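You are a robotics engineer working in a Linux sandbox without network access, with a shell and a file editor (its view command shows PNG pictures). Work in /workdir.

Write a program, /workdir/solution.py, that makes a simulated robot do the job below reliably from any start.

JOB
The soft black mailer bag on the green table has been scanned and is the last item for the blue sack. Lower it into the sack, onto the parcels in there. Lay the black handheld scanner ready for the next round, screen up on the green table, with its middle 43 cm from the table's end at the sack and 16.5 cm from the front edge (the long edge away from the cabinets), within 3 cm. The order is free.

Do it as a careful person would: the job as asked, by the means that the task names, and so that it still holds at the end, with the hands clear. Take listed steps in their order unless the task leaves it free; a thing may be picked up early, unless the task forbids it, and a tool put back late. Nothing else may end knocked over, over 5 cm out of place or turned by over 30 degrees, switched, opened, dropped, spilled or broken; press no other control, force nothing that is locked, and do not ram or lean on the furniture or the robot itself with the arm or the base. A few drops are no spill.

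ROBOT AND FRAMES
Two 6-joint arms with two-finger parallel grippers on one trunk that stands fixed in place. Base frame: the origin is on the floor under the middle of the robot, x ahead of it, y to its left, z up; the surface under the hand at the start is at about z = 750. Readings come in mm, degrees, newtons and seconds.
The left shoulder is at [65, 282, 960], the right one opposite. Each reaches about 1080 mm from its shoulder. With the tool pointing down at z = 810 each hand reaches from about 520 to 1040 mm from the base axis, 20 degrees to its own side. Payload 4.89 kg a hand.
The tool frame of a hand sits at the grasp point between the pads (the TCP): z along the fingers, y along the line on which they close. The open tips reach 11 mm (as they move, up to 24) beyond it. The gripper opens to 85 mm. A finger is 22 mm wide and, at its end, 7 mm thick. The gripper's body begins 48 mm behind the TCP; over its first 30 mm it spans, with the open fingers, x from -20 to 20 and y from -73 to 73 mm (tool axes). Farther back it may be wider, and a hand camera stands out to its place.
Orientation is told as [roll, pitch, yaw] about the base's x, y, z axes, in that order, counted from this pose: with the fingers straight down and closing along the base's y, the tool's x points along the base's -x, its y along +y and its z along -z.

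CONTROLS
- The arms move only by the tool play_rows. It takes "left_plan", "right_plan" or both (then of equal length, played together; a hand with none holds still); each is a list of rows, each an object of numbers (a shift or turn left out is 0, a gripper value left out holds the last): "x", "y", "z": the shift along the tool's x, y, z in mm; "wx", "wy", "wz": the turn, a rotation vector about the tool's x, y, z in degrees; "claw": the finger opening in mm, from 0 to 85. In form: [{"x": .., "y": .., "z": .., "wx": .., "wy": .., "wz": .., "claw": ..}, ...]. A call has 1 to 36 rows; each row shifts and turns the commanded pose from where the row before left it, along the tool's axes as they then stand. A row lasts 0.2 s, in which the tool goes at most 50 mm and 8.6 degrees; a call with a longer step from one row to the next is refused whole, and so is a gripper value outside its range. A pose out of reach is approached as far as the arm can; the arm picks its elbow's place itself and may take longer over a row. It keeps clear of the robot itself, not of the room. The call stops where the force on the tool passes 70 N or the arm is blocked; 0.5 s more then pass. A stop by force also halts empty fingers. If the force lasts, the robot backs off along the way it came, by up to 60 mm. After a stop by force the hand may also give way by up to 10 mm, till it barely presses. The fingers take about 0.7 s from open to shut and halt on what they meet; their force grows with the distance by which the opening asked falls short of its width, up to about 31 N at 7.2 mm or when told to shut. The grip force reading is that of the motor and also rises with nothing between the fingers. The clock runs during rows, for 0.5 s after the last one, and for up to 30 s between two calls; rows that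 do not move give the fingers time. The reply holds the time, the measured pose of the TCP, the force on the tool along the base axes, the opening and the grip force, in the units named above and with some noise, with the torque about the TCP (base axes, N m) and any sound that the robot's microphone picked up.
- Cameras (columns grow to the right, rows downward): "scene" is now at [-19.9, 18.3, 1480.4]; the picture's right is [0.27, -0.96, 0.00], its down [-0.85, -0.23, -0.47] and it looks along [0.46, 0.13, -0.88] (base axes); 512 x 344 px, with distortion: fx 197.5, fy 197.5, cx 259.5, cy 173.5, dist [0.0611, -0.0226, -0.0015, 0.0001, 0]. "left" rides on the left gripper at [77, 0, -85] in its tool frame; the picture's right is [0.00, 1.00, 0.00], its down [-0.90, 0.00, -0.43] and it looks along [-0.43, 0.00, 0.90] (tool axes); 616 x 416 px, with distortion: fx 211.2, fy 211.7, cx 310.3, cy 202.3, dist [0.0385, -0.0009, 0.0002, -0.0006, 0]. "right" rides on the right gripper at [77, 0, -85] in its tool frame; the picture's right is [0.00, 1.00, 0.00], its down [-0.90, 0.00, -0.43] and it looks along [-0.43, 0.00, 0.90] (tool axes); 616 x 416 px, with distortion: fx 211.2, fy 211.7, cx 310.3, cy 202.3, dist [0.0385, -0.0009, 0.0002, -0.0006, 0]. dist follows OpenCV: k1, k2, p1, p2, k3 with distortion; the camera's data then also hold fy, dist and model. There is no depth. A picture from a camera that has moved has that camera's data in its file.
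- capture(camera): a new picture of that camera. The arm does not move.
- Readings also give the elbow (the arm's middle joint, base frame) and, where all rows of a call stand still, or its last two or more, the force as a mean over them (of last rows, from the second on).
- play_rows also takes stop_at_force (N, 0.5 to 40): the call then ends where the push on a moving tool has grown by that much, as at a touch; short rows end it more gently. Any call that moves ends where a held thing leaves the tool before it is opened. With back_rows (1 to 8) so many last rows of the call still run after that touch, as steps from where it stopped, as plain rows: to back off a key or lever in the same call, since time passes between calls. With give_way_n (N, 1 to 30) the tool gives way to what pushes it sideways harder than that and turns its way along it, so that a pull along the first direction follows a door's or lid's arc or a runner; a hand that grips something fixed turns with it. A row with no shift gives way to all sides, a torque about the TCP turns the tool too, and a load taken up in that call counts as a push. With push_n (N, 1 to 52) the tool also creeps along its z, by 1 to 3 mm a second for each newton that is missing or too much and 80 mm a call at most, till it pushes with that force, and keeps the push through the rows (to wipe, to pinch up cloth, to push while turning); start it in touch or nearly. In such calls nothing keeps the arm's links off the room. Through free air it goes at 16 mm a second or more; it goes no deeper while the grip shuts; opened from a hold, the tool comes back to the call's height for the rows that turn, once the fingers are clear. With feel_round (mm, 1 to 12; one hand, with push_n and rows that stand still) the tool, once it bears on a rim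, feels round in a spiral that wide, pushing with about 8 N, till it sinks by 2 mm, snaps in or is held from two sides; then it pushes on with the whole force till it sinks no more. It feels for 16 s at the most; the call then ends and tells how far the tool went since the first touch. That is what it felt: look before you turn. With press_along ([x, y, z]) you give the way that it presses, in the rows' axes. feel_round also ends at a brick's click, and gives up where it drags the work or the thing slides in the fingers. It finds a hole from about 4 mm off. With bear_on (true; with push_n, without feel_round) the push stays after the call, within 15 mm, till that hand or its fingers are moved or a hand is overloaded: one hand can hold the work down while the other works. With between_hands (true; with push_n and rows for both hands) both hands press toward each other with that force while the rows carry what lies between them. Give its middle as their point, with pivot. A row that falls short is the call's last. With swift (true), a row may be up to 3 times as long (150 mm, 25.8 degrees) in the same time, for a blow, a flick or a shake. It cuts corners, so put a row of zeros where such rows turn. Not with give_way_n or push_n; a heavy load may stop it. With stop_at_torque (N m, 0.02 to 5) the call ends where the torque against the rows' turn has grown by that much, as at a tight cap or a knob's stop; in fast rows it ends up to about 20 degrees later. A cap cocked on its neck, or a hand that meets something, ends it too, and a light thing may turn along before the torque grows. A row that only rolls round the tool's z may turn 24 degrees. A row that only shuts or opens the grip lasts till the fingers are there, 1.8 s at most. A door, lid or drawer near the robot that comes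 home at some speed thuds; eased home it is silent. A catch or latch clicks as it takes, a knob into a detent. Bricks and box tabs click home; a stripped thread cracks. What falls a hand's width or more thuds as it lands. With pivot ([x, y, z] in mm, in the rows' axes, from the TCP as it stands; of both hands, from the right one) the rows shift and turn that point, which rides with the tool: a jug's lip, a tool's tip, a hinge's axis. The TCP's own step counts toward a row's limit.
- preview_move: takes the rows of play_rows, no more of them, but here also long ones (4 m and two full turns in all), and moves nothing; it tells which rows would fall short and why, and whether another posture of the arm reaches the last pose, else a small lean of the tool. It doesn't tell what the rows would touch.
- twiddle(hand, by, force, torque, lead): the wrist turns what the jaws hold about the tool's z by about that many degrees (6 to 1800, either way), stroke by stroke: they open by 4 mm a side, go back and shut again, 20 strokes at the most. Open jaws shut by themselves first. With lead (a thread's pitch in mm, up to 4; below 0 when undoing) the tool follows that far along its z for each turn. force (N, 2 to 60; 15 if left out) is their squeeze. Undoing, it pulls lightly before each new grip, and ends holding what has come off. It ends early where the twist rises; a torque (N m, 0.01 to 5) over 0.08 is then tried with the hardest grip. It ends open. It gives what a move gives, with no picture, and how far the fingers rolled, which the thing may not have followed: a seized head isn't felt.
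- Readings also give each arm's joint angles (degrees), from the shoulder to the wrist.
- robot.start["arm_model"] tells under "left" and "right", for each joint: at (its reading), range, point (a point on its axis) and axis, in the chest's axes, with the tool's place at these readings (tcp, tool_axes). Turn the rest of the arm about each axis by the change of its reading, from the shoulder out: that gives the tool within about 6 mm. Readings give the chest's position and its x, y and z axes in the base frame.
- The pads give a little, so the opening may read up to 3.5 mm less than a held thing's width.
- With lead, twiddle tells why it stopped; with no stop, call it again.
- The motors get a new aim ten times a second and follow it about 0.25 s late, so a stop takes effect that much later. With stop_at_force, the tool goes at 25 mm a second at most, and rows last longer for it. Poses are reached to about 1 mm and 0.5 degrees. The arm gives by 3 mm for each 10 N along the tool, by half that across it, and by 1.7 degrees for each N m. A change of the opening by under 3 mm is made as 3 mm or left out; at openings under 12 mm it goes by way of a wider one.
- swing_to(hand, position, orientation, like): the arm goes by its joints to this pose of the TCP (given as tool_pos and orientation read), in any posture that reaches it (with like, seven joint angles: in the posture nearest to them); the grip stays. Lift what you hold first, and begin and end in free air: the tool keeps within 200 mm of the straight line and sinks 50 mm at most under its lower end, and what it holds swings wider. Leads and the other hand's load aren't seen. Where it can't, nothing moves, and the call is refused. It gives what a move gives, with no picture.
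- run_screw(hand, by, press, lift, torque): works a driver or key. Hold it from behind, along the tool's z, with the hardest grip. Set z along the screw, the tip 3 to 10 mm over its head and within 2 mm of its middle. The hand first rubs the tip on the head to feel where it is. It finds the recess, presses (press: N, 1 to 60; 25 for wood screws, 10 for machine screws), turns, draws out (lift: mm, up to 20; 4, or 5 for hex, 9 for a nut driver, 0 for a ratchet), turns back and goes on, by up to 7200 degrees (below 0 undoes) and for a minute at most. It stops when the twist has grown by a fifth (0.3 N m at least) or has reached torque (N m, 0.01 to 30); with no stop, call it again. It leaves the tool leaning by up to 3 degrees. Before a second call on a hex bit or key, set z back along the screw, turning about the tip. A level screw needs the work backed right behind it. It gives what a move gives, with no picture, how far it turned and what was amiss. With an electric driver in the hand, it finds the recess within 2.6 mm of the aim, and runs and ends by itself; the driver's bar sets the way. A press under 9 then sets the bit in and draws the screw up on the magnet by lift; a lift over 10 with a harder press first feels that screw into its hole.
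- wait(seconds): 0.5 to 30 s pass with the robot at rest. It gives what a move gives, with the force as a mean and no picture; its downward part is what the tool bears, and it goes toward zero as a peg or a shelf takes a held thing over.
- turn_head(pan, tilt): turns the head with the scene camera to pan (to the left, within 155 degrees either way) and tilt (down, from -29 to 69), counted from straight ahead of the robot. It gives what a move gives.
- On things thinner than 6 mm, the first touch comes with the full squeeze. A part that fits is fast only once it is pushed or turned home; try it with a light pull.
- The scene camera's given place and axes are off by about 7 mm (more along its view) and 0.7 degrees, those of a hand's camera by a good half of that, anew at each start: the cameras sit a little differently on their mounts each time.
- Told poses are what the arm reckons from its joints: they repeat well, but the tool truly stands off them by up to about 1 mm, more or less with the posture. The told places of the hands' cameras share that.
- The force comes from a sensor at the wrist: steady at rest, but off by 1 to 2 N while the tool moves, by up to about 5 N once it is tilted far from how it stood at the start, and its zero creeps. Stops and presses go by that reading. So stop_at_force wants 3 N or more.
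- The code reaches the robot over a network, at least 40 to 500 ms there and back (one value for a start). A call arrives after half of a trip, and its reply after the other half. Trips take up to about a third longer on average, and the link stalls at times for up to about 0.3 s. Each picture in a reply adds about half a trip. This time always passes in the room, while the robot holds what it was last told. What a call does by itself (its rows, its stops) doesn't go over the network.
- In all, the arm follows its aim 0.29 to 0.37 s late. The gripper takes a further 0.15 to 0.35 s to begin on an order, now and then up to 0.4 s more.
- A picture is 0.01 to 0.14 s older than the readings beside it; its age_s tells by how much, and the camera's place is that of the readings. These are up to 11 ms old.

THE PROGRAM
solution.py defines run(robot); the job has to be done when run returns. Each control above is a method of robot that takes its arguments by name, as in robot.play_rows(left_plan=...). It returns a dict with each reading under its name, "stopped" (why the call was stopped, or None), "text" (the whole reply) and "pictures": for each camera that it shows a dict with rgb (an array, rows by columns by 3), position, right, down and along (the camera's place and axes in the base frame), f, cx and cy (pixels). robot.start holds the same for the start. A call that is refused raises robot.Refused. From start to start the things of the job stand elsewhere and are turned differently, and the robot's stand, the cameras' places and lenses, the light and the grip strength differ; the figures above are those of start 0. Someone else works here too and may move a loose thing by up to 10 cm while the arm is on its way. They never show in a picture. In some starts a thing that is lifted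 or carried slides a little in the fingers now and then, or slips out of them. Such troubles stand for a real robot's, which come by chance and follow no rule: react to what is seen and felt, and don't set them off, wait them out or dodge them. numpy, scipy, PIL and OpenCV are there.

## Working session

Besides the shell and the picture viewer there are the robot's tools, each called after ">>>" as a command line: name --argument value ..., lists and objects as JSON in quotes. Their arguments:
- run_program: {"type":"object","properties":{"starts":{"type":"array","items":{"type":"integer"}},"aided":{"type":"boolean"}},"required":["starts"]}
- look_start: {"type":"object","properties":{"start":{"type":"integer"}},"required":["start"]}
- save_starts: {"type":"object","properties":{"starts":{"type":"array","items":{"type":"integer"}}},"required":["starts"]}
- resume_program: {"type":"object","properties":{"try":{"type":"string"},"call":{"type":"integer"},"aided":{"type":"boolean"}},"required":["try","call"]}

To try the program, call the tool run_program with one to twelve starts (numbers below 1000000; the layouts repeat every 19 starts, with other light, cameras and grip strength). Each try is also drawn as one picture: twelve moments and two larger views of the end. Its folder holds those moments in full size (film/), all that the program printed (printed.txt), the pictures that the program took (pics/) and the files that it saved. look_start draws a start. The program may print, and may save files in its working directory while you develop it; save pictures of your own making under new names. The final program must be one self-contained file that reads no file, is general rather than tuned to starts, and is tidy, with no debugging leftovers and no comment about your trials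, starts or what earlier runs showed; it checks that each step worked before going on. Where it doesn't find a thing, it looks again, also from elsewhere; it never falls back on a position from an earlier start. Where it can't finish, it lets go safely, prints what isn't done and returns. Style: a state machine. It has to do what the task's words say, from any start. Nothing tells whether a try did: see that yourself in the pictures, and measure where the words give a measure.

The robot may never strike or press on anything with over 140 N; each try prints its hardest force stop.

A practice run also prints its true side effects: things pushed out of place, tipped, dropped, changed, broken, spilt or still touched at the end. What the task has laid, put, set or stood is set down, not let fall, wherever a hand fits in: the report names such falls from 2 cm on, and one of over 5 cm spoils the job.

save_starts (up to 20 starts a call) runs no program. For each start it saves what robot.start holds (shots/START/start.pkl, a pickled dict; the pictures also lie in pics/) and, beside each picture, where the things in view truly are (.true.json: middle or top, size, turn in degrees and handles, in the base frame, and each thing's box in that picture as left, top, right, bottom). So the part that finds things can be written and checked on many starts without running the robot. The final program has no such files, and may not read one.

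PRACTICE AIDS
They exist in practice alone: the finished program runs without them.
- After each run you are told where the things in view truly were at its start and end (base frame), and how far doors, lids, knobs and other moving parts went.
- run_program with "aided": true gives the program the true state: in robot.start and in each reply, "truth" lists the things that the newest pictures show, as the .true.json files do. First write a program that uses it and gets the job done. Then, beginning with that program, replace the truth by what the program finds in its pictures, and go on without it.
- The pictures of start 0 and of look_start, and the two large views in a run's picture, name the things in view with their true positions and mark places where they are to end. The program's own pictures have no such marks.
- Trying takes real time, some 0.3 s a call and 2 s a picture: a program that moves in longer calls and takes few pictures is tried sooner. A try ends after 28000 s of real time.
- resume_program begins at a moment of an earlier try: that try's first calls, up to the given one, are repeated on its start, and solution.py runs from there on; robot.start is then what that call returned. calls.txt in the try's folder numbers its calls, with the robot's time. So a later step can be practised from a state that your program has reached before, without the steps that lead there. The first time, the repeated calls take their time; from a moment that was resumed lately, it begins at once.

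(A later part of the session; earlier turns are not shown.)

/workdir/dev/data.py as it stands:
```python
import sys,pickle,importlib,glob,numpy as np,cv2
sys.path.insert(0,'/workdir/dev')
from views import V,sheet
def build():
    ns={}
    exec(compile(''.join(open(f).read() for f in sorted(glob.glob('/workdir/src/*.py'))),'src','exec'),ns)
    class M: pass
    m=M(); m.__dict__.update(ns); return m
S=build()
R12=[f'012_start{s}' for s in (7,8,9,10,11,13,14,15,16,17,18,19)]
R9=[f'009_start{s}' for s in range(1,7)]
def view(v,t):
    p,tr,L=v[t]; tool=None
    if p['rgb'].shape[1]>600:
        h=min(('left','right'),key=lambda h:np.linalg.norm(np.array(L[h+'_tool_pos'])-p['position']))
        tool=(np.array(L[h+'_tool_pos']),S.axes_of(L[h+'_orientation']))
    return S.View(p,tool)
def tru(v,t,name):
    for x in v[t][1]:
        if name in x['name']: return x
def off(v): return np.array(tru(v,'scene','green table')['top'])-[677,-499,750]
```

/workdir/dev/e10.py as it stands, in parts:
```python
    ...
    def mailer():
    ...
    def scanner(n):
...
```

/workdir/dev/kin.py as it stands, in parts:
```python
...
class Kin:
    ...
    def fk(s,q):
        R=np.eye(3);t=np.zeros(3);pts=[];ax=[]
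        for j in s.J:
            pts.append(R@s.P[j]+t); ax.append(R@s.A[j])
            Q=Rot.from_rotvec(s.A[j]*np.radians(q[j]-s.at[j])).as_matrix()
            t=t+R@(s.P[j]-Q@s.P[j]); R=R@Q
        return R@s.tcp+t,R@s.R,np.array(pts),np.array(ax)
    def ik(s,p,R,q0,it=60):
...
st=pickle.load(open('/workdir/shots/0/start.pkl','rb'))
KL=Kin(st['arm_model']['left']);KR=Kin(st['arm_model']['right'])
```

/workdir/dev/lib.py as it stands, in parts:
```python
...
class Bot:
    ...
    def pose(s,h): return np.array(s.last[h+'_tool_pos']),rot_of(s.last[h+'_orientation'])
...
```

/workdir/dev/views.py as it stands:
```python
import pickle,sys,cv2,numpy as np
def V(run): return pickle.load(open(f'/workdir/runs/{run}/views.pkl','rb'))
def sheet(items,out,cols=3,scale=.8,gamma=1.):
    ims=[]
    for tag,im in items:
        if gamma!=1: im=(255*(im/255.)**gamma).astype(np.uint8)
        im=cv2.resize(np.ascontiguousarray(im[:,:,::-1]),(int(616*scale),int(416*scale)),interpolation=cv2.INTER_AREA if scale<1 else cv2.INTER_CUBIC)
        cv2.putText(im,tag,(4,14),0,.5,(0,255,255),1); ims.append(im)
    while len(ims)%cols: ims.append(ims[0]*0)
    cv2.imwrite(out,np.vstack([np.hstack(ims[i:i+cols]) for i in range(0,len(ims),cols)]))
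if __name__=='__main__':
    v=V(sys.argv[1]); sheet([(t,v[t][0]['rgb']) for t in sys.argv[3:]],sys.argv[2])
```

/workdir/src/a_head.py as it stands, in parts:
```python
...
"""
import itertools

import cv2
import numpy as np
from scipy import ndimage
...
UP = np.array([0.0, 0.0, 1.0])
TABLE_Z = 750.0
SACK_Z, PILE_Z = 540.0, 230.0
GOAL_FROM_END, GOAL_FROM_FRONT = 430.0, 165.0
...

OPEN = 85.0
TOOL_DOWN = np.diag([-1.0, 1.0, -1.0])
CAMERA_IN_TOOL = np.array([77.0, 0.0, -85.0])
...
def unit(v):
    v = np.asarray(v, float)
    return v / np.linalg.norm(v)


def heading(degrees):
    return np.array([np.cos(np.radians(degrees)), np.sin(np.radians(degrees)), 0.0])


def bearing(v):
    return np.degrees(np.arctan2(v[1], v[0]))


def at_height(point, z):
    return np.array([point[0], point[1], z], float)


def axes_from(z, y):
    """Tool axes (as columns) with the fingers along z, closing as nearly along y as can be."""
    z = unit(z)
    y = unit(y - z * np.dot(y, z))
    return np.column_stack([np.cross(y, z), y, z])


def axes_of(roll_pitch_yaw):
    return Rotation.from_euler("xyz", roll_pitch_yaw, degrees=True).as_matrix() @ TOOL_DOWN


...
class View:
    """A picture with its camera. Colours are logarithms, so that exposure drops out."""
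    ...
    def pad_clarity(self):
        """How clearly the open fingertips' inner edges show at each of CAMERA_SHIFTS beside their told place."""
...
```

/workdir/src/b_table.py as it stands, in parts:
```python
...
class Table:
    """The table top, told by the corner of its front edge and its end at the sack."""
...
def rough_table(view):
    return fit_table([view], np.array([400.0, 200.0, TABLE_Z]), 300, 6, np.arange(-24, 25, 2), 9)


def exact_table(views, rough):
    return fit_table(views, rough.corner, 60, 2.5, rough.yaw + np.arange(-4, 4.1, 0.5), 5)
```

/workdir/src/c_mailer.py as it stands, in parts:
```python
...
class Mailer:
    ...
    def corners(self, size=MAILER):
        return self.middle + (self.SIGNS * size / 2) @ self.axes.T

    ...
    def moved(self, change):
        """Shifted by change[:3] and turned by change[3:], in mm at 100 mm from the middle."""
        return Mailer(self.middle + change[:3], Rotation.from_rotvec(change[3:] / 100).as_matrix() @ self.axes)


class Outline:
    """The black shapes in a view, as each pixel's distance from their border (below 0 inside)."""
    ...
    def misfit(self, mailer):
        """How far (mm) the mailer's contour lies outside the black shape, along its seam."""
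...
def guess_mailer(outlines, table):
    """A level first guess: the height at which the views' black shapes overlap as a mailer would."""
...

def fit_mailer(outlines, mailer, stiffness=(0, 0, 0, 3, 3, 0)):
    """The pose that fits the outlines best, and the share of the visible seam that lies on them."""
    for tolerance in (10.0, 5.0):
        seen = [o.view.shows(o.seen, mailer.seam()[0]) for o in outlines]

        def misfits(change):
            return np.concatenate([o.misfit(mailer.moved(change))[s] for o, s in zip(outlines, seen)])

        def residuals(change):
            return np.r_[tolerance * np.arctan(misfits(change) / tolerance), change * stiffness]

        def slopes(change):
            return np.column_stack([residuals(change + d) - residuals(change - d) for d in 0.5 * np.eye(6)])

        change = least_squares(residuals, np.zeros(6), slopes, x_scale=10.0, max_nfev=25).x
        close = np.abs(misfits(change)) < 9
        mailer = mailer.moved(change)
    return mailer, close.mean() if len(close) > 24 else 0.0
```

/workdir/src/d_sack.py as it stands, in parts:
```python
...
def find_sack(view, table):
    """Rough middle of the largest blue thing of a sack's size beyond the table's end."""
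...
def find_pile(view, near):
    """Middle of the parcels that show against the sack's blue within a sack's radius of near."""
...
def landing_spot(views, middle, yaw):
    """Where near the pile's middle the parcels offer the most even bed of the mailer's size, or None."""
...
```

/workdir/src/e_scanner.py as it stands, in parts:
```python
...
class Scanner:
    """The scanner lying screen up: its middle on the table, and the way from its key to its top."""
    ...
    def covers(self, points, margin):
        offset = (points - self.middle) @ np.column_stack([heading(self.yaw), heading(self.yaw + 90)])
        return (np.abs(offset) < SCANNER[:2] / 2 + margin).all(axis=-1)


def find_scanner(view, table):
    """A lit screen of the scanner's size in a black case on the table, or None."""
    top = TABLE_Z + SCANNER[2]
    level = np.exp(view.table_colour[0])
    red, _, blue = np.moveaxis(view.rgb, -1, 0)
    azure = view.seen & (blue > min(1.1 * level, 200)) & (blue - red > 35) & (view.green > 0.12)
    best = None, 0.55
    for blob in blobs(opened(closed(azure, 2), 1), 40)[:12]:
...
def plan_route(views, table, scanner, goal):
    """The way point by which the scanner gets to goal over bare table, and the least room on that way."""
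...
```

View /workdir/pics/a.png

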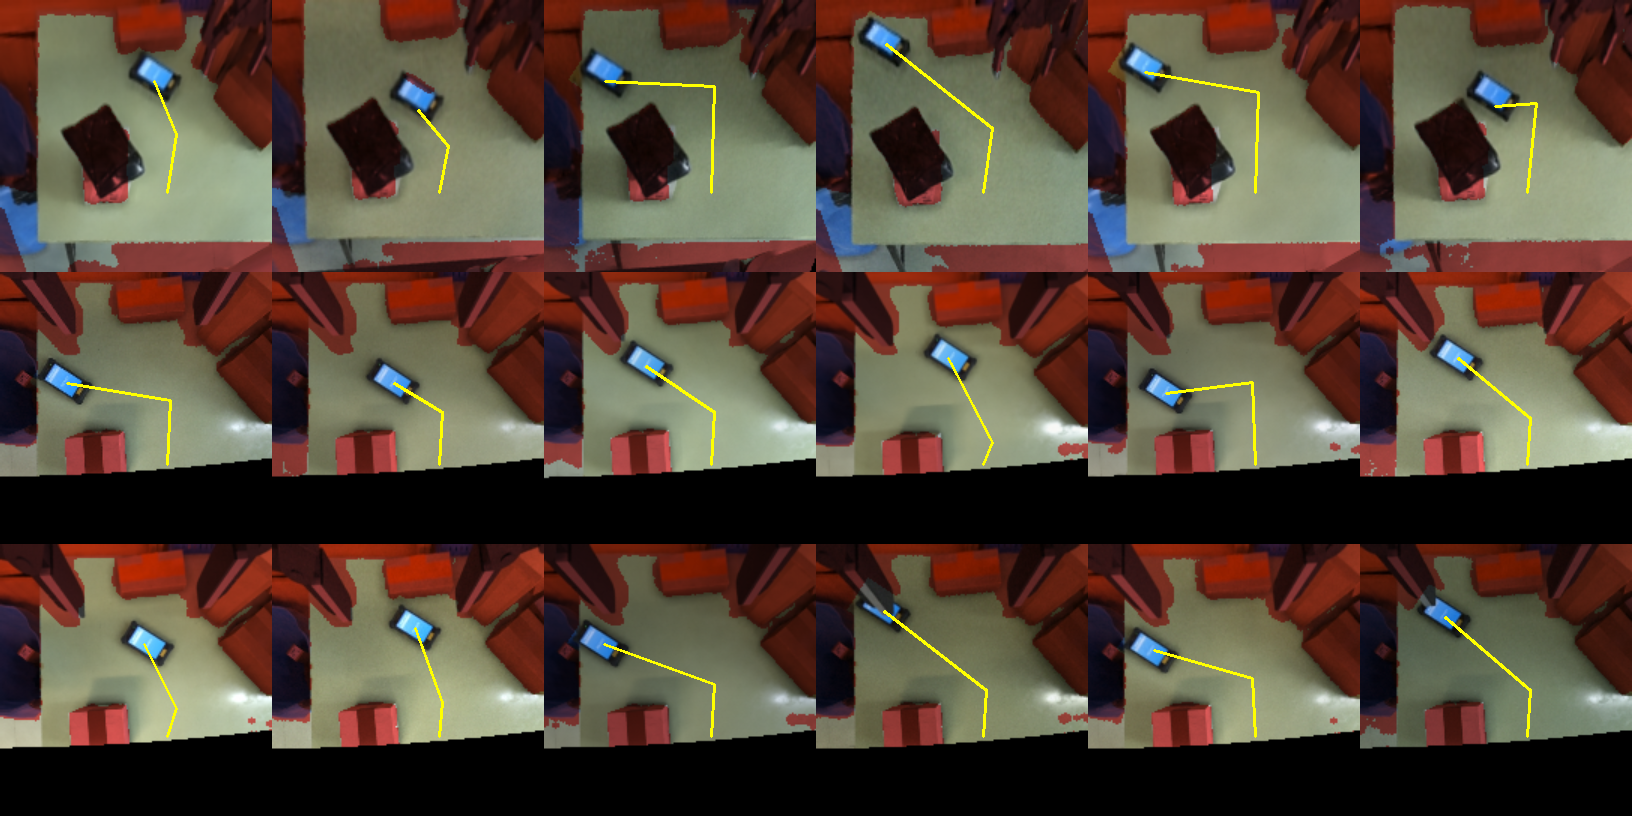

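```bash
cd /workdir; cat dev/t_mailer.py dev/t_sack.py; grep -h -o "stop [a-z].*" runs/0*/printed.txt | sort | uniq -c | sort -rn | head; grep -h "" runs/017_start17/calls.txt | sed -n '1,12p' | cut -c1-200
```

```text
import sys,time; sys.path.insert(0,'dev')
from data import *
it=[]
for r in R9+R12:
    v=V(r); o=off(v); T=S.Table(o+[338,205,750],-4)
    tags=('front','end','side') if r in R12 else ('front','end','top','side')
    t0=time.time(); O=[S.Outline(view(v,t)) for t in tags]
    g=S.guess_mailer(O[:2],T); t1=time.time()
    if g is None: print(r,'none'); continue
    m0,q0=S.fit_mailer(O[:2],g); m,q=S.fit_mailer(O,m0); t2=time.time()
    tc=np.array(max(tru(v,'end','mailer')['corners'],key=lambda p:p[1]))
    def err(m): c=m.corners(); return (c[c[:,1].argmax()]-tc).round()
    print(r,(g.middle-o-[519,-21,874]).round(),'|',err(m0),round(q0,2),'|',(m.middle-o-[519,-21,874]).round(),err(m),np.degrees(m.axes[:2,2]).round(1),round(q,2),round(t1-t0,1),round(t2-t1,1))
    if r in (R12[0],R12[2],R12[6]):
        for ol in O:
            im=ol.view.rgb.astype(np.uint8).copy()
            for u in ol.view.project(m.seam()[0]): cv2.circle(im,tuple(u.round().astype(int)),1,(255,0,0),-1)
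            it.append((r,im))
sheet(it,'/tmp/a.png',3,.85)
import sys,time; sys.path.insert(0,'dev')
from data import *
it=[]
for r in R12:
    v=V(r); o=off(v); T=S.Table(o+[338,205,750],-4)
    a=S.find_sack(view(v,'scene'),T); w=view(v,'sack'); b=S.find_pile(w,a)
    vs=[view(v,'in%d'%k) for k in range(3)]
    b2=S.find_pile(vs[2],b)
    t0=time.time(); L,sc=S.landing_spot(vs,b,90)
    print(r,(a-o).round()[:2],(b-o).round()[:2],(b2-o).round()[:2],'|',(L-o).round() if L is not None else None,round(sc,2),round(time.time()-t0,1))
    P,sure=S.height_map(vs,b)
    col=cv2.applyColorMap(np.clip((P[::-1,::-1,2]-80)/400*255,0,255).astype(np.uint8),cv2.COLORMAP_TURBO)[:,:,::-1]*sure[::-1,::-1,None]
    it.append(cv2.resize(col.astype(np.uint8),(202,202),interpolation=cv2.INTER_NEAREST)[:,:,::-1])
cv2.imwrite('/tmp/a.png',np.vstack([np.hstack(it[:6]),np.hstack(it[6:])]))
      8 stop stopped in row 2 (left hand): the force on the tool changed by as much as was asked; the commanded pose now lies on the row's line, as far along as the tool got
      7 stop stopped in row 2 (right hand): the force on the tool changed by as much as was asked; the commanded pose now lies on the row's line, as far along as the tool got
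      2 stop stopped in row 1 (left hand): the force on the tool changed by as much as was asked; the commanded pose now lies on the row's line, as far along as the tool got
      1 stop stopped in row 7 (left hand): the force on the tool changed by as much as was asked; the commanded pose now lies on the row's line, as far along as the tool got
      1 stop stopped in row 5 (left hand): the force on the tool changed by as much as was asked; the commanded pose now lies on the row's line, as far along as the tool got
      1 stop stopped in row 4 (left hand): the held thing left the tool; the commanded pose is now the measured one
      1 stop stopped in row 3 (left hand): the force on the tool changed by as much as was asked; the commanded pose now lies on the row's line, as far along as the tool got
      1 stop stopped in row 1 (right hand): the held thing left the tool; the commanded pose is now the measured one
1 1.4 s play_rows
2 3.3 s play_rows
3 4.5 s turn_head
4 4.6 s capture
5 6.1 s play_rows
6 6.2 s capture
7 8.7 s play_rows
8 8.8 s capture
9 10.3 s play_rows
10 10.4 s capture
11 13.3 s play_rows
12 13.4 s capture
```

```bash
cd /workdir; cat > src/f_hand.py <<'E'
# ---------------------------------------------------------------- the hands

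class Halted(Exception):
    """A move was stopped, fell short or lost what the hand held."""


class Hand:
    """One arm with its gripper and its camera. A pose is a position and the tool's axes."""

    def __init__(self, robot, readings, side):
        self.robot, self.readings, self.side = robot, readings, side
        self.clarity = np.zeros(len(CAMERA_SHIFTS))

    @property
    def position(self):
        return np.array(self.readings[self.side + "_tool_pos"], float)

    @property
    def axes(self):
        return axes_of(self.readings[self.side + "_orientation"])

    @property
    def gap(self):
        return self.readings[self.side + "_finger_gap"]

    def rows(self, poses, step, turn):
        """Rows that lead straight from pose to pose, at most step mm and turn degrees each."""
        rows, position, axes = [], self.position, self.axes
        for goal, goal_axes in poses:
            shift, rotation = goal - position, Rotation.from_matrix(axes.T @ goal_axes).as_rotvec(degrees=True)
            count = int(max(np.linalg.norm(shift) / step, np.linalg.norm(rotation) / turn)) + 1
            for _ in range(count):
                values = np.r_[axes.T @ shift, rotation] / count
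                rows.append(dict(zip(("x", "y", "z", "wx", "wy", "wz"), values.tolist())))
                axes = axes @ Rotation.from_rotvec(rotation / count, degrees=True).as_matrix()
            position = goal
        return rows

    def play(self, rows, **options):
        reply = self.robot.play_rows(**{self.side + "_plan": rows}, **options)
        self.readings.update(reply)
        return reply["stopped"]

    def reaches(self, poses):
        reply = self.robot.preview_move(**{self.side + "_plan": self.rows(poses, 2000, 200)})
        return "fall short" not in reply["text"]

    def move(self, position, axes=None, step=45, touch=None):
        """Go straight to a pose. With touch (N), stop at that push, and tell whether there was one."""
        axes = self.axes if axes is None else axes
        rows = self.rows([(position, axes)], step, 8)
        for first in range(0, len(rows), 36):
            stopped = self.play(rows[first:first + 36], **({"stop_at_force": touch} if touch else {}))
            if stopped and "as much as was asked" in stopped:
                return True
            if stopped:
                raise Halted(stopped)
        askew = np.degrees(Rotation.from_matrix(self.axes.T @ axes).magnitude())
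        if np.linalg.norm(self.position - position) > 20 or askew > 8:
            raise Halted(f"the {self.side} hand fell short")
        return False

    def rise_to(self, z, step=45):
        if self.position[2] < z:
            self.move(at_height(self.position, z), step=step)

    def set_gap(self, gap):
        self.play([{"claw": gap}])

    def view(self):
        """A new picture, with the camera's place corrected by where the fingertips show in it."""
        reply = self.robot.capture(camera=self.side)
        self.readings.update(reply)
        view = View(reply["pictures"][self.side], (self.position, self.axes))
        if self.gap > OPEN - 3:
            self.clarity += view.pad_clarity()
        if self.clarity.any():
            view.origin -= CAMERA_SHIFTS[self.clarity.argmax()] * self.axes[:, 1]
        return view

    def look_from(self, place, pitch=5, roll=0):
        axes = axes_of([roll, pitch, 0])
        self.move(place - axes @ CAMERA_IN_TOOL, axes)
        return self.view()


E
cat > dev/t_stay.py <<'E'
import sys,time; sys.path.insert(0,'dev')
from data import *
for r in R12:
    v=V(r); o=off(v); T=S.Table(o+[338,205,750],-4)
    O=[S.Outline(view(v,t)) for t in ('front','end','side')]
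    g=S.guess_mailer(O[:2],T); m,q=S.fit_mailer(O,g)
    tc=np.array(max(tru(v,'end','mailer')['corners'],key=lambda p:p[1])); c=m.corners()
    line=[str((c[c[:,1].argmax()]-tc).round()),'%.2f |'%q]
    for tags in (('front',),('m0','m1'),('m2',)):
        W=[S.Outline(view(v,t)) for t in tags]
        for sh in ([0,0,0],[25,0,0],[0,60,0]):
            m1=m.moved(np.r_[sh,0,0,0]); m2,q=S.fit_mailer(W,m1,(0,0,5,5,5,0))
            line.append('%d/%.2f'%(np.linalg.norm(m2.corners()-m1.corners(),axis=1).max(),q))
        line.append('|')
    print(r,*line)
E
python3 dev/t_stay.py
```

```text
012_start7 [3. 2. 4.] 0.90 | 9/1.00 33/1.00 65/1.00 | 6/0.79 30/0.79 64/0.79 | 7/1.00 30/1.00 99/0.48 |
012_start8 [ 0. -2.  9.] 0.93 | 5/1.00 30/1.00 60/1.00 | 7/0.69 27/0.69 57/0.70 | 4/1.00 27/1.00 58/1.00 |
012_start9 [-1. -0. -3.] 0.94 | 5/1.00 30/1.00 63/1.00 | 3/0.75 27/0.75 63/0.75 | 3/1.00 26/1.00 63/1.00 |
012_start10 [-1. -1.  4.] 0.84 | 9/1.00 34/1.00 64/1.00 | 8/0.80 31/0.80 61/0.80 | 7/1.00 32/1.00 63/1.00 |
012_start11 [-1. -2. -2.] 0.93 | 2/0.98 26/0.98 62/0.98 | 5/0.77 24/0.77 28/0.52 | 3/1.00 24/1.00 62/1.00 |
012_start13 [-2.  2.  2.] 0.95 | 4/1.00 28/1.00 59/1.00 | 5/0.77 25/0.77 60/0.77 | 3/1.00 27/0.98 60/1.00 |
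012_start14 [ 1. -2. -1.] 0.78 | 14/1.00 38/1.00 67/1.00 | 10/0.73 33/0.73 65/0.73 | 12/1.00 35/1.00 76/0.38 |
012_start15 [-11.  -3.  -2.] 0.97 | 4/1.00 27/1.00 61/1.00 | 10/0.63 16/0.64 30/0.43 | 6/0.87 17/0.82 54/0.82 |
012_start16 [-3.  1. 11.] 0.92 | 8/1.00 32/1.00 63/1.00 | 6/0.60 12/0.52 67/0.42 | 6/0.78 12/0.80 53/0.80 |
012_start17 [-3.  2. -2.] 0.97 | 4/1.00 29/1.00 62/1.00 | 7/0.83 30/0.83 67/0.83 | 6/1.00 28/1.00 65/1.00 |
012_start18 [ 2.  1. 10.] 0.78 | 13/0.82 17/0.71 53/0.71 | 18/0.71 16/0.70 51/0.71 | 20/0.80 15/0.80 51/0.80 |
012_start19 [1. 1. 1.] 0.93 | 3/1.00 28/1.00 61/1.00 | 2/0.75 25/0.75 60/0.76 | 1/1.00 25/1.00 60/1.00 |
```

```bash
cd /workdir; python3 - <<'E'
s=open('src/c_mailer.py').read()
s=s.replace('''def fit_mailer(outlines, mailer, stiffness=(0, 0, 0, 3, 3, 0)):
    """The pose that fits the outlines best, and the share of the visible seam that lies on them."""
''','''def fit_mailer(outlines, mailer):
    """The nearly level pose that fits the outlines best, and the share of the seam that lies on them."""
''').replace("change * stiffness]","3 * change[3:5]]")
open('src/c_mailer.py','w').write(s)
E
cat > src/g_job.py <<'E'
# ---------------------------------------------------------------- the job

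def leaning(way, lean):
    """The way of fingers that point down and lean towards way, and the way square to it that rises."""
    sine, cosine = np.sin(np.radians(lean)), np.cos(np.radians(lean))
    return sine * way - cosine * UP, cosine * way + sine * UP


class Job:
    """The state machine. Each state is a method that returns the next one, or None at the end."""

    def __init__(self, robot):
        self.robot, self.readings = robot, dict(robot.start)
        self.left, self.right = (Hand(robot, self.readings, side) for side in ("left", "right"))
        self.parts = [("the mailer is not on the parcels in the sack", self.inspect_sack),
                      ("the scanner is not at its place", self.find_scanner)]
        self.aim, self.restart = "the table was not found, so nothing was moved", self.survey
        self.undone, self.visits, self.visit = [], Counter(), 0
        self.overview = self.table = self.pile = self.bed = self.lay_way = self.bare_bed = None
        self.mailer = self.watched = self.scanner = self.route = self.scanner_grip = None

    def run(self):
        state = self.survey
        while state:
            self.visit = self.visits[state.__name__]
            self.visits[state.__name__] += 1
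            if self.visit >= MOST_VISITS:
                state = self.give_up
            try:
                state = state()
            except (Halted, self.robot.Refused) as trouble:
                print(f"{state.__name__}: {trouble}")
                state = self.recover
        print("Not done: " + "; ".join(self.undone) if self.undone else "Done.")

    def elsewhere(self):
        """A shift of the viewpoint that is new at each visit of a state."""
        return 70 * heading(100 * self.visit) if self.visit else np.zeros(3)

    def look_round(self):
        """A picture of the head camera, with both hands out of its way."""
        self.left.move(PARK["left"], TOOL_DOWN)
        self.right.move(PARK["right"], TOOL_DOWN)
        self.robot.turn_head(pan=5 + self.elsewhere()[1] / 3, tilt=52 + self.elsewhere()[0] / 10)
        return View(self.robot.capture(camera="scene")["pictures"]["scene"])

    def look_along_edges(self, table):
        """Pictures from above the table's front edge and from above its corner at the sack."""
        return [self.right.look_from(table.point(145, 445, 450) + self.elsewhere()),
                self.left.look_from(table.point(125, 65, 450) + self.elsewhere())]

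    # -- the course of the job

    def survey(self):
        self.overview = self.look_round()
        rough, clarity = rough_table(self.overview)
        if clarity < 0.4:
            return self.survey
        table, clarity = exact_table(self.look_along_edges(rough), rough)
        if clarity < 0.35:
            return self.survey
        self.table = table
        return self.next_part

    def next_part(self):
        if not (self.parts and self.table):
            return None
        self.aim, self.restart = self.parts.pop(0)
        self.visits.clear()
        return self.restart

    def recover(self):
        self.free_hands()
        return self.restart

    def give_up(self):
        self.undone.append(self.aim)
        self.free_hands()
        return self.next_part

    def free_hands(self):
        """Set down what a hand still holds, open the fingers and rise clear, as far as can be done."""
        for hand in (self.left, self.right):
            with suppress(Halted, self.robot.Refused):
                if 8 < hand.gap < OPEN - 5:
                    hand.move(at_height(hand.position, PILE_Z), touch=6)
            with suppress(Halted, self.robot.Refused):
                if hand.position[2] < CLEAR_Z or hand.gap < OPEN - 5:
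                    hand.set_gap(OPEN)
                    hand.move(hand.position - 70 * hand.axes[:, 2], step=15)
            with suppress(Halted, self.robot.Refused):
                hand.rise_to(CLEAR_Z, step=25)

    # -- the mailer

    def inspect_sack(self):
        sack = find_sack(self.look_round() if self.visit else self.overview, self.table)
        if sack is None:
            return self.inspect_sack
        self.pile = find_pile(self.left.look_from(at_height(sack, 1000) + self.elsewhere() / 2), sack)
        if self.pile is None:
            return self.inspect_sack
        views = [self.left.look_from(self.pile + place + self.elsewhere() / 5) for place in OVER_PILE]
        self.left.rise_to(CLEAR_Z - 50)
        self.bed, _ = landing_spot(views, self.pile, LAY_YAWS[0])
        if self.bed is None:
            return self.inspect_sack
        self.bare_bed = views[-1]
        self.restart = self.find_mailer
        return self.find_mailer

    def find_mailer(self):
        outlines = [Outline(view) for view in self.look_along_edges(self.table)]
        guess = guess_mailer(outlines, self.table)
        if guess is None:
            return self.find_mailer
        beside = self.left.look_from(at_height(guess.middle, 1130) + [60, 170, 0], pitch=10, roll=-10)
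        self.mailer, share = fit_mailer(outlines + [Outline(beside)], guess)
        self.watched = outlines[0]
        return self.grip_mailer if share > 0.6 else self.find_mailer

    def mailer_stayed(self):
        """Whether the right hand's camera still shows the mailer's outline where it was found."""
        change = Outline(self.right.view()).misfit(self.mailer) - self.watched.misfit(self.mailer)
        return np.mean(np.abs(change) < 6) > 0.65

    def grip_mailer(self):
        """Pinch the overhanging corner nearest to the sack, from the side."""
        corner = min(self.mailer.corners(), key=lambda c: c @ self.table.lengthwise)
        inward = unit(at_height(self.mailer.middle - corner, 0))
        level = axes_from(inward, UP)
        self.left.move(corner - 150 * inward + 130 * UP, axes_from(*leaning(inward, 45)))
        if not self.mailer_stayed():
            return self.recover
        self.left.move(corner - 50 * inward, level)
        if not self.mailer_stayed():
            return self.recover
        self.left.move(corner + MAILER_BITE * inward, level, touch=5)
        self.left.set_gap(0)
        if not 12 < self.left.gap < 42:
            self.left.set_gap(OPEN)
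            return self.recover
        self.left.move(self.left.position + 55 * UP, level, step=15)
        return self.carry_mailer if self.left.gap > 12 else self.recover

    def over_bed(self, along, z, tilt):
        """The left hand's pose so far along the way of laying from the bed's middle."""
        return at_height(self.bed + along * self.lay_way, z), axes_from(*leaning(self.lay_way, tilt))

    def carry_mailer(self):
        """Carry it level to over the sack, let it hang, turn its top towards the way of laying and lower it."""
        inward, mouth = unit(at_height(self.left.axes[:, 2], 0)), (self.bed + self.pile) / 2
        self.left.move(at_height(mouth + 115 * inward, self.left.position[2]), step=25)
        for yaw in (bearing(inward), 180, LAY_YAWS[0]):
            self.left.move(at_height(mouth, 900), axes_from(-UP, heading(yaw)), step=25)
        for yaw in LAY_YAWS:
            self.lay_way = heading(yaw)
            way_in = [self.over_bed(-20, self.bed[2] + 440, 15), self.over_bed(-25, self.bed[2] + 240, 35)]
            if self.left.reaches(way_in + [self.over_bed(-90, self.bed[2] + 90, 40)]):
                break
        for pose in way_in:
            self.left.move(*pose, step=18)
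        return self.lay_mailer if self.left.gap > 12 else self.recover

    def lay_mailer(self):
        """Touch down with the far corner, draw back till the bag lies, then slide the fingers off it."""
        if not self.left.move(*self.over_bed(-25, self.bed[2] + 130, 35), touch=3):
            raise Halted("the mailer met nothing in the sack")
        touch = self.left.position[2]
        self.left.move(*self.over_bed(-55, touch - 40, 40), step=8)
        self.left.move(*self.over_bed(-90, touch - 100, 38), step=8)
        self.left.set_gap(60)
        self.left.move(*self.over_bed(-108, touch - 165, 22), step=8, touch=4)
        low = self.left.position[2]
        self.left.set_gap(OPEN)
        self.left.move(*self.over_bed(-125, low + 5, 20), step=8)
        self.left.move(*self.over_bed(-125, low + 90, 10), step=15)
        self.left.move(*self.over_bed(-60, touch + 100, 0), step=25)
        return self.check_mailer

    def check_mailer(self):
        view = self.left.look_from(self.pile + OVER_PILE[-1])
        self.left.rise_to(CLEAR_Z - 50)
        self.left.move(PARK["left"], TOOL_DOWN)
        return self.next_part

    # -- the scanner

    def find_scanner(self):
        views = [self.right.look_from(self.table.point(200, 400, 450) + self.elsewhere()),
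                 self.right.look_from(self.table.point(325, 280, 450) + self.elsewhere(), pitch=-15)]
        self.scanner = find_scanner(views[1], self.table) or find_scanner(views[0], self.table)
        if self.scanner is None:
            return self.find_scanner
        goal = self.table.point(GOAL_FROM_FRONT, GOAL_FROM_END)
        via, room = plan_route(views, self.table, self.scanner, goal)
        self.route = [via, goal]
        return self.plan_grip if room > 60 else self.find_scanner

    def plan_grip(self):
        """Choose the most upright grip across the scanner that the right hand reaches."""
        spare = 15 * unit(at_height(self.scanner.middle - self.right.position, 0))
        for lean, turn in itertools.product(LEANS, (0, 180)):
            poses = [self.scanner.grip(lean, turn, back) for back in LOOKS_BACK + (0,)]
            if self.right.reaches([(position + spare, axes) for position, axes in poses]):
                self.scanner_grip = lean, turn
                return self.grip_scanner
        return self.find_scanner

    def grip_scanner(self):
        """Come down in stages, aiming anew at each, and grip it by its sides below the side keys."""
        for back in LOOKS_BACK:
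            self.right.move(*self.scanner.grip(*self.scanner_grip, back))
            seen = find_scanner(self.right.view(), self.table)
            if seen is None and back == LOOKS_BACK[-1]:
                break
            if seen is None or np.linalg.norm(seen.middle - self.scanner.middle) > 30:
                return self.recover
            self.scanner = seen
        self.right.move(*self.scanner.grip(*self.scanner_grip, LOOKS_BACK[-1]))
        if self.right.move(*self.scanner.grip(*self.scanner_grip, 0), touch=5):
            return self.recover
        self.right.set_gap(0)
        if not 64 < self.right.gap < 81:
            self.right.set_gap(OPEN)
            return self.recover
        return self.carry_scanner

    def carry_scanner(self):
        """Carry it low over bare table. From a steep lean it goes halfway, to be gripped anew there."""
        offset, axes = self.right.position - self.scanner.middle + CARRY_HEIGHT * UP, self.right.axes
        route = [self.scanner.middle] + self.route
        if self.scanner_grip[0] > MOST_CARRY_LEAN:
            route = [route[0], route[0] + 0.8 * (route[1] - route[0])]
        for place in route:
            self.right.move(place + offset, axes, step=20)
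        return self.set_scanner if self.right.gap > 64 else self.recover

    def set_scanner(self):
        self.right.move(at_height(self.right.position, SCANNER_GRIP_Z - 8), touch=8)
        self.right.set_gap(OPEN)
        self.right.move(self.right.position + 150 * UP, step=20)
        return self.check_scanner

    def check_scanner(self):
        self.scanner = find_scanner(self.right.view(), self.table)
        self.right.rise_to(CLEAR_Z)
        goal = self.table.point(GOAL_FROM_FRONT, GOAL_FROM_END)
        if self.scanner is None or np.linalg.norm(self.scanner.middle - goal) > 12:
            return self.find_scanner
        return self.next_part


def run(robot):
    Job(robot).run()
E
python3 - <<'E'
s=open('/workdir/src/a_head.py').read()
s=s.replace("import itertools\n","import itertools\nfrom collections import Counter\nfrom contextlib import suppress\n")
s=s.replace('''OPEN = 85.0
''','''MOST_VISITS = 10
CLEAR_Z = 1000.0
PARK = {"left": np.array([620.0, 400.0, 1100.0]), "right": np.array([560.0, -330.0, 1100.0])}
OVER_PILE = np.array([[-97.0, -78.0, 470.0], [-97.0, 42.0, 470.0], [-37.0, -18.0, 470.0]])
MAILER_BITE = 24.0
LAY_YAWS = (92, 87, 82, 77)
SCANNER_GRIP_Z, SCANNER_GRIP_BEHIND, CARRY_HEIGHT = TABLE_Z + 20, 25.0, 30.0
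LEANS, MOST_CARRY_LEAN = (0, 8, 16, 25, 35, 45), 20
LOOKS_BACK = (130, 55, 25)

OPEN = 85.0
''')
open('/workdir/src/a_head.py','w').write(s)
s=open('/workdir/src/e_scanner.py').read()
s=s.replace('''.all(axis=-1)


def find_scanner''','''.all(axis=-1)

    def grip(self, lean, turn, back):
        """The pose of a hand that grips it across, leaning lengthwise, drawn back along its fingers."""
        fingers, rising = leaning(heading(self.yaw + turn), lean)
        point = at_height(self.middle - SCANNER_GRIP_BEHIND * heading(self.yaw), SCANNER_GRIP_Z)
        return point - back * (fingers + 0.15 * (back > 100) * rising), axes_from(fingers, np.cross(fingers, rising))


def find_scanner''')
open('/workdir/src/e_scanner.py','w').write(s)
s=open('/workdir/src/g_job.py').read()
i=s.index('def leaning'); j=s.index('class Job')
lean=s[i:j]; s=s[:i]+s[j:]
open('/workdir/src/g_job.py','w').write(s)
s=open('/workdir/src/a_head.py').read()
s=s.replace('def axes_of(',lean+'def axes_of(')
open('/workdir/src/a_head.py','w').write(s)
E
cat > dev/wrap.py <<'E'


import pickle as _pickle
def run(robot):
    job=Job(robot); pics={}; W={}; log=[]; cur=['']
    cap=robot.capture
    class R:
        def __getattr__(s,n): return getattr(robot,n)
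        def capture(s,camera):
            rep=cap(camera=camera); tag=cur[0]+'_%d'%sum(k.startswith(cur[0]+'_') for k in pics)
            pics[tag]=(rep['pictures'][camera],rep.get('truth',[]),{k:v for k,v in rep.items() if k.endswith(('_pos','orientation','gap','force','torque','time_s'))}); return rep
    job.robot=job.left.robot=job.right.robot=R()
    def wrap(name):
        f=getattr(Job,name)
        def g(self):
            cur[0]=name+str(self.visit); log.append('%s@%d'%(name,self.readings['time_s'])); return f(self)
        g.__name__=name; setattr(Job,name,g)
    for n in 'survey recover give_up inspect_sack find_mailer grip_mailer carry_mailer lay_mailer check_mailer find_scanner plan_grip grip_scanner carry_scanner set_scanner check_scanner drag_mailer'.split():
        if hasattr(Job,n): wrap(n)
    job.__init__(job.robot)
    try: job.run()
    finally:
        _pickle.dump(pics,open('views.pkl','wb'))
        open('log.txt','w').write(' '.join(log))
        t=job.table
        print(' '.join(x for x in log if x.startswith(('recover','give','find_','drag'))),'| goal',t and t.point(165,430).round()[:2],'bed',None if job.bed is None else job.bed.round(),job.lay_way is not None and round(bearing(job.lay_way)),'grip',job.scanner_grip)
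E
cat src/*.py dev/wrap.py > solution.py; python3 -c "
import solution as S, numpy as np
print(S.Scanner(np.array([800,0,0.]),53).grip(10,0,130))"
```

```text
(array([759.81198779, -53.33129349, 894.63886843]), array([[ 5.92672101e-01,  7.98635510e-01,  1.04504082e-01],
       [ 7.86502442e-01, -6.01815023e-01,  1.38681601e-01],
       [ 1.73648178e-01,  6.49418147e-18, -9.84807753e-01]]))
```

>>> run_program --starts '[0,12]' --aided true

```text
start 0: the program ran to its end; ended at 122 s after 72 calls; force stops 0; side effects: none; picture: runs/019_start0/film.png
truly, at the start (base frame, mm): black mailer bag middle [519.0, -21.0, 874.0]; blue sack middle [815.0, 476.0, 321.0]; handheld scanner middle [886.0, 7.0, 760.0], turned -37.0 degrees; green table top [677.0, -499.0, 750.0], turned -94.0 degrees; held parcel middle [520.0, -30.0, 804.0], turned -90.0 degrees; tall parcel middle [891.0, -422.0, 843.0], turned -45.0 degrees; long parcel middle [711.0, -533.0, 787.0], turned -52.0 degrees; front scan key middle [851.0, -41.0, 770.0], slid to -0.0 (shut 0.0, open 1.0); left scan key middle [863.0, 39.0, 760.0], slid to -0.0 (shut 0.0, open 1.0); orange-taped parcel middle [1001.0, -211.0, 765.0], turned -87.0 degrees
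truly, at the end (base frame, mm): black mailer bag middle [699.0, 458.0, 250.0]; blue sack middle [814.0, 477.0, 320.0]; handheld scanner middle [468.0, -230.0, 760.0], turned -36.0 degrees; green table top [677.0, -499.0, 750.0], turned -94.0 degrees; front scan key middle [433.0, -278.0, 770.0], slid to -0.0 (shut 0.0, open 1.0); held parcel middle [520.0, -30.0, 804.0], turned -90.0 degrees; long parcel middle [711.0, -533.0, 787.0], turned -52.0 degrees
truly, parts that move: front scan key slides from 0 (shut) to 1 (open) mm: -0 at the start, -0 to -0 on the way, -0 at the end; left scan key slides from 0 (shut) to 1 (open) mm: -0 at the start, -0 to -0 on the way, -0 at the end; left cabinet left door turns from 0 (shut) to 100 (open) degrees: 4.6 at the start, 4.6 to 4.6 on the way, 4.6 at the end; right scan key slides from 0 (shut) to 1 (open) mm: -0 at the start, -0 to -0 on the way, -0 at the end; scanner power key slides from 0 (shut) to 1 (open) mm: -0 at the start, -0 to -0 on the way, -0 at the end
Done.
find_mailer@22 find_scanner@90 | goal [ 467. -231.] bed [726. 477. 243.] 92 grip (0, 0)

start 12: the program ran to its end; ended at 236 s after 171 calls; force stops 0; side effects: mailer on the floor; picture: runs/019_start12/film.png
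truly, at the start (base frame, mm): black mailer bag middle [569.0, -71.0, 874.0]; blue sack middle [865.0, 426.0, 321.0]; handheld scanner middle [1028.0, -10.0, 760.0], turned -37.0 degrees; green table top [727.0, -549.0, 750.0], turned -94.0 degrees; held parcel middle [570.0, -80.0, 804.0], turned -90.0 degrees
truly, at the end (base frame, mm): black mailer bag middle [692.0, 136.0, 18.0]; blue sack middle [864.0, 427.0, 320.0]; handheld scanner middle [526.0, -292.0, 760.0], turned -37.0 degrees; green table top [727.0, -549.0, 750.0], turned -94.0 degrees; front scan key middle [491.0, -339.0, 770.0], slid to -0.0 (shut 0.0, open 1.0); held parcel middle [570.0, -80.0, 804.0], turned -90.0 degrees; long parcel middle [761.0, -583.0, 787.0], turned -52.0 degrees
truly, parts that move: left cabinet left door turns from 0 (shut) to 100 (open) degrees: 4.6 at the start, 4.6 to 4.6 on the way, 4.6 at the end; left scan key slides from 0 (shut) to 1 (open) mm: -0 at the start, -0 to -0 on the way, -0 at the end; front scan key slides from 0 (shut) to 1 (open) mm: -0 at the start, -0 to -0 on the way, -0 at the end; right scan key slides from 0 (shut) to 1 (open) mm: -0 at the start, -0 to -0 on the way, -0 at the end; left cabinet right door turns from 0 (shut) to 100 (open) degrees: 4.2 at the start, 4.2 to 4.2 on the way, 4.2 at the end; scanner power key slides from 0 (shut) to 1 (open) mm: -0 at the start, -0 to -0 on the way, -0 at the end
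carry_mailer: the left hand fell short
find_mailer: the left hand fell short
find_mailer: the left hand fell short
find_mailer: the left hand fell short
find_mailer: the left hand fell short
carry_scanner: stopped in row 2 (right hand): the held thing left the tool; the commanded pose is now the measured one
carry_scanner: stopped in row 2 (right hand): the held thing left the tool; the commanded pose is now the measured one
Not done: the mailer is not on the parcels in the sack
find_mailer@24 recover@54 find_mailer@68 recover@71 find_mailer@74 recover@77 find_mailer@77 recover@81 find_mailer@81 recover@84 find_mailer@84 find_mailer@90 find_mailer@94 find_mailer@98 find_mailer@102 give_up@106 find_scanner@106 recover@128 find_scanner@135 find_scanner@172 recover@194 find_scanner@202 | goal [ 526. -292.] bed [788. 421. 227.] False grip (0, 0)
```

View /workdir/runs/019_start12/film.png

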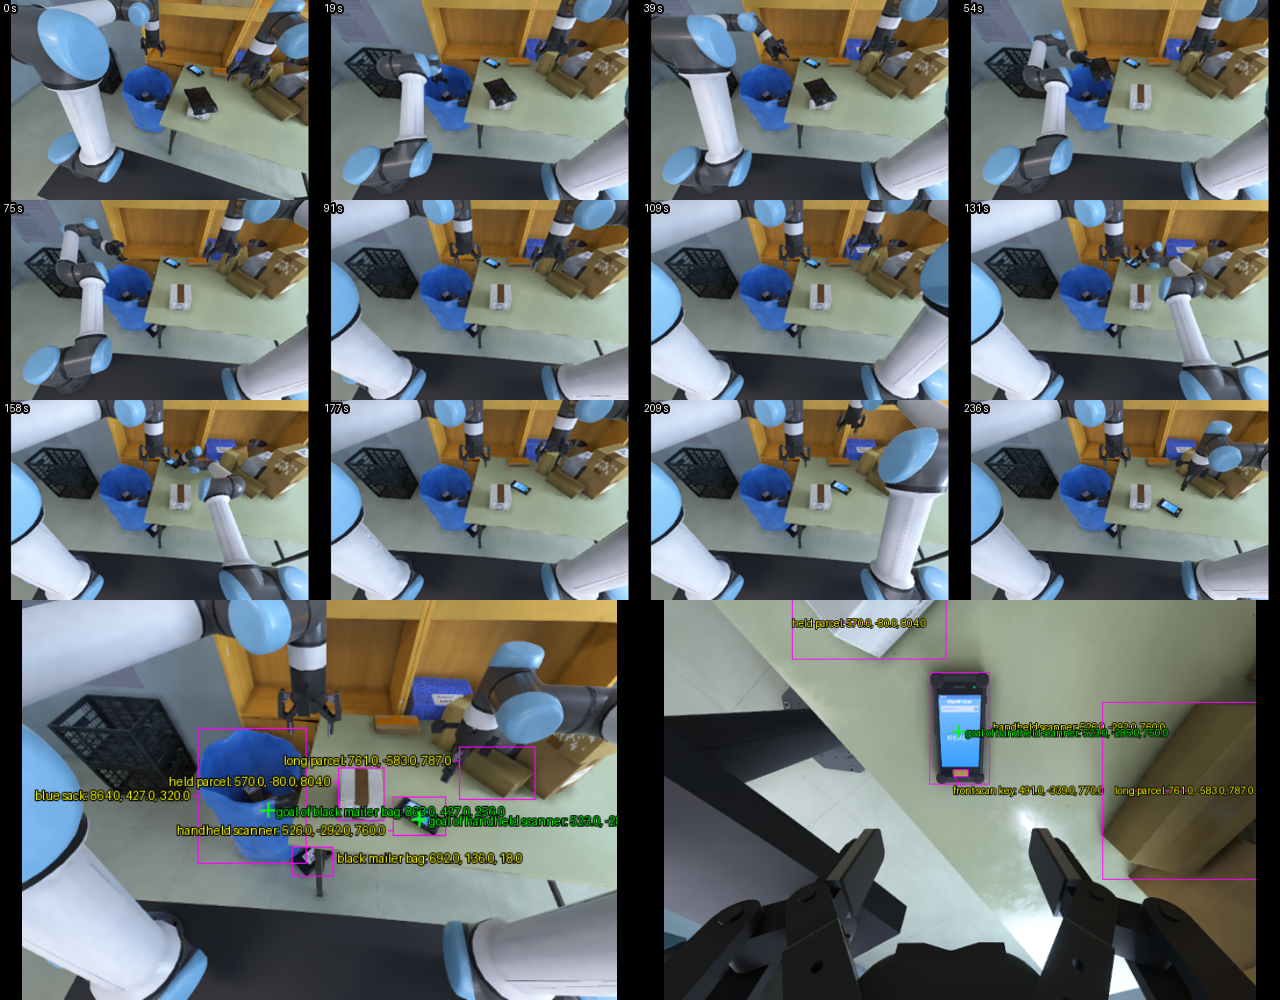

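```bash
cd /workdir; cat runs/019_start0/log.txt; echo; cat runs/019_start12/log.txt; echo; cat > dev/t_reach.py <<'E'
import sys; sys.path.insert(0,'dev')
from data import *
from kin import *
from scipy.spatial.transform import Rotation as Rot
def follow(K,q,poses,names):
    p,R,_,_=K.fk(q); out=[]
    for (g,G),nm in zip(poses,names):
        rv=Rot.from_matrix(R.T@G).as_rotvec(); worst=0; m=[1e9,None]; jump=0
        n=int(max(np.linalg.norm(g-p)/20,np.degrees(np.linalg.norm(rv))/5))+1
        for i in range(1,n+1):
            q0=q; q,e=K.ik(p+(g-p)*i/n,R@Rot.from_rotvec(rv*i/n).as_matrix(),q,it=40); worst=max(worst,e); jump=max(jump,np.abs(q-q0).max())
            mg=np.minimum(q-K.rng[:,0],K.rng[:,1]-q); mg[2]=1e9
            if mg.min()<m[0]: m=[mg.min(),mg.argmin()]
        out.append(f'{nm}:{m[0]:.0f}j{m[1]}'+(f'!{worst:.0f}' if worst>1 else '')+(f' J{jump:.0f}' if jump>15 else '')); p,R=g,G
    return q,' '.join(out)
if __name__=='__main__':
  for ox,oy in ((0,0),(50,-50),(50,50),(-50,50),(-50,-50)):
    o=np.array([ox,oy,0.]); c=o+[572,91,874]; d=S.heading(-115); L=S.axes_from(d,S.UP)
    bed=o+[745,479,243]; pile=o+[835,498,230]; mouth=(bed+pile)/2; u=S.heading(92)
    def P(s,z,t): return S.at_height(bed+s*u,z),S.axes_from(*S.leaning(u,t))
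    Rs=S.axes_of([-10,10,0])
    poses=[(o+[579,149,1130]-Rs@S.CAMERA_IN_TOOL,Rs),(c-150*d+130*S.UP,S.axes_from(*S.leaning(d,45))),(c-50*d,L),(c+24*d,L),(c+24*d+55*S.UP,L),
      (o+[690,400,930],L),(o+[770,470,900],S.axes_from(-S.UP,d)),(S.at_height(mouth,900),S.axes_from(-S.UP,S.heading(180))),(S.at_height(mouth,900),S.axes_from(-S.UP,u)),
      P(-20,683,15),P(-25,483,35),P(-25,373,35),P(-55,393,40),P(-90,333,38),P(-108,268,22),P(-125,284,20),P(-125,370,10),P(-60,533,0)]
    print(o,follow(KL,np.array(st['left_joint angles']),poses,'side via pre grip lift w1 w2 t180 t92 in1 in2 touch a b c d e f'.split())[1])
E
python3 dev/t_reach.py
```

```text
survey@0 inspect_sack@8 find_mailer@22 grip_mailer@29 carry_mailer@44 lay_mailer@64 check_mailer@83 find_scanner@90 plan_grip@93 grip_scanner@93 carry_scanner@105 set_scanner@114 check_scanner@120
survey@0 inspect_sack@9 find_mailer@24 grip_mailer@33 carry_mailer@50 recover@54 find_mailer@68 recover@71 find_mailer@74 recover@77 find_mailer@77 recover@81 find_mailer@81 recover@84 find_mailer@84 find_mailer@90 find_mailer@94 find_mailer@98 find_mailer@102 give_up@106 find_scanner@106 plan_grip@110 grip_scanner@110 carry_scanner@127 recover@128 find_scanner@135 plan_grip@142 grip_scanner@142 carry_scanner@158 set_scanner@164 check_scanner@171 find_scanner@172 plan_grip@179 grip_scanner@179 carry_scanner@193 recover@194 find_scanner@202 plan_grip@208 grip_scanner@208 carry_scanner@222 set_scanner@227 check_scanner@234
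[0. 0. 0.] side:74j3 via:38j6 pre:41j6 grip:62j1 lift:65j1 w1:45j3 w2:35j6 t180:40j6 t92:73j3 in1:60j1 in2:32j1 touch:18j1 a:18j1 b:11j1 c:6j1 d:7j1 e:12j1 f:25j1
[ 50. -50.   0.] side:60j3 via:33j6 pre:35j6 grip:56j1 lift:59j1 w1:29j3 w2:30j6 t180:35j6 t92:62j3 in1:56j1 in2:29j1 touch:13j1 a:14j1 b:4j1 c:0j1!41 d:0j1!9 e:6j1 f:21j1
[50. 50.  0.] side:68j3 via:42j6 pre:45j6 grip:57j1 lift:61j1 w1:9j3 w2:14j3 t180:42j6 t92:60j3 in1:55j1 in2:29j1 touch:13j1 a:14j1 b:6j1 c:0j1!1 d:2j1 e:7j1 f:22j1
[-50.  50.   0.] side:74j3 via:44j6 pre:47j6 grip:67j3 lift:68j3 w1:55j1 w2:40j6 t180:45j6 t92:79j3 in1:64j1 in2:34j1 touch:20j1 a:20j1 b:14j1 c:9j1 d:10j1 e:15j1 f:28j1
[-50. -50.   0.] side:75j3 via:34j6 pre:36j6 grip:66j1 lift:69j1 w1:59j1 w2:32j6 t180:36j6 t92:77j3 in1:64j1 in2:35j1 touch:21j1 a:21j1 b:14j1 c:9j1 d:10j1 e:14j1 f:28j1
```

```bash
cd /workdir; ls runs/019_start0/film; python3 - <<'E'
import sys; sys.path.insert(0,'dev')
from data import *
v=V('019_start0'); print(list(v))
import glob
f=sorted(glob.glob('runs/019_start0/film/*.png'))
it=[(x[-12:],cv2.imread(x)[:,:,::-1][:240,:360]) for x in f[6:9]]
it+=[(t,v[t][0]['rgb']) for t in ('inspect_sack0_0','inspect_sack0_3','check_mailer0_0')]
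sheet(it,'pics/a.png',cols=3,scale=.9)
for t in v['check_mailer0_0'][1]:
    if 'parcel' in t['name'] or 'mailer' in t['name']: print({k:x for k,x in t.items() if k!='box'})
E
```

```text
00_0s.png
01_13s.png
02_25s.png
03_30s.png
04_41s.png
05_54s.png
06_67s.png
07_78s.png
08_90s.png
09_98s.png
10_111s.png
11_122s.png
['survey0_0', 'survey0_1', 'survey0_2', 'inspect_sack0_0', 'inspect_sack0_1', 'inspect_sack0_2', 'inspect_sack0_3', 'find_mailer0_0', 'find_mailer0_1', 'find_mailer0_2', 'grip_mailer0_0', 'grip_mailer0_1', 'check_mailer0_0', 'find_scanner0_0', 'find_scanner0_1', 'grip_scanner0_0', 'grip_scanner0_1', 'grip_scanner0_2', 'check_scanner0_0']
{'name': 'black mailer bag', 'centre': [699.0, 458.0, 250.0], 'corners': [[809.0, 494.0, 285.0], [688.0, 578.0, 247.0], [586.0, 418.0, 213.0], [707.0, 334.0, 253.0]], 'top_z': 292.0}
{'name': 'small oblong parcel', 'centre': [871.0, 430.0, 256.0], 'size': [135.0, 90.0, 60.0], 'yaw': 0.0, 'tilt': 38, 'foot_top_z': [190.0, 321.0]}
{'name': 'held parcel', 'centre': [520.0, -30.0, 804.0], 'size': [139.0, 148.0, 108.0], 'yaw': -90.0, 'tilt': 0, 'foot_top_z': [750.0, 858.0]}
{'name': 'small upright parcel', 'centre': [932.0, 582.0, 253.0], 'size': [85.0, 85.0, 125.0], 'yaw': -42.0, 'tilt': 0, 'foot_top_z': [190.0, 316.0]}
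{'name': 'wide bagged parcel', 'centre': [748.0, 475.0, 209.0], 'size': [200.0, 150.0, 75.0], 'yaw': -90.0, 'tilt': 17, 'foot_top_z': [151.0, 267.0]}
```

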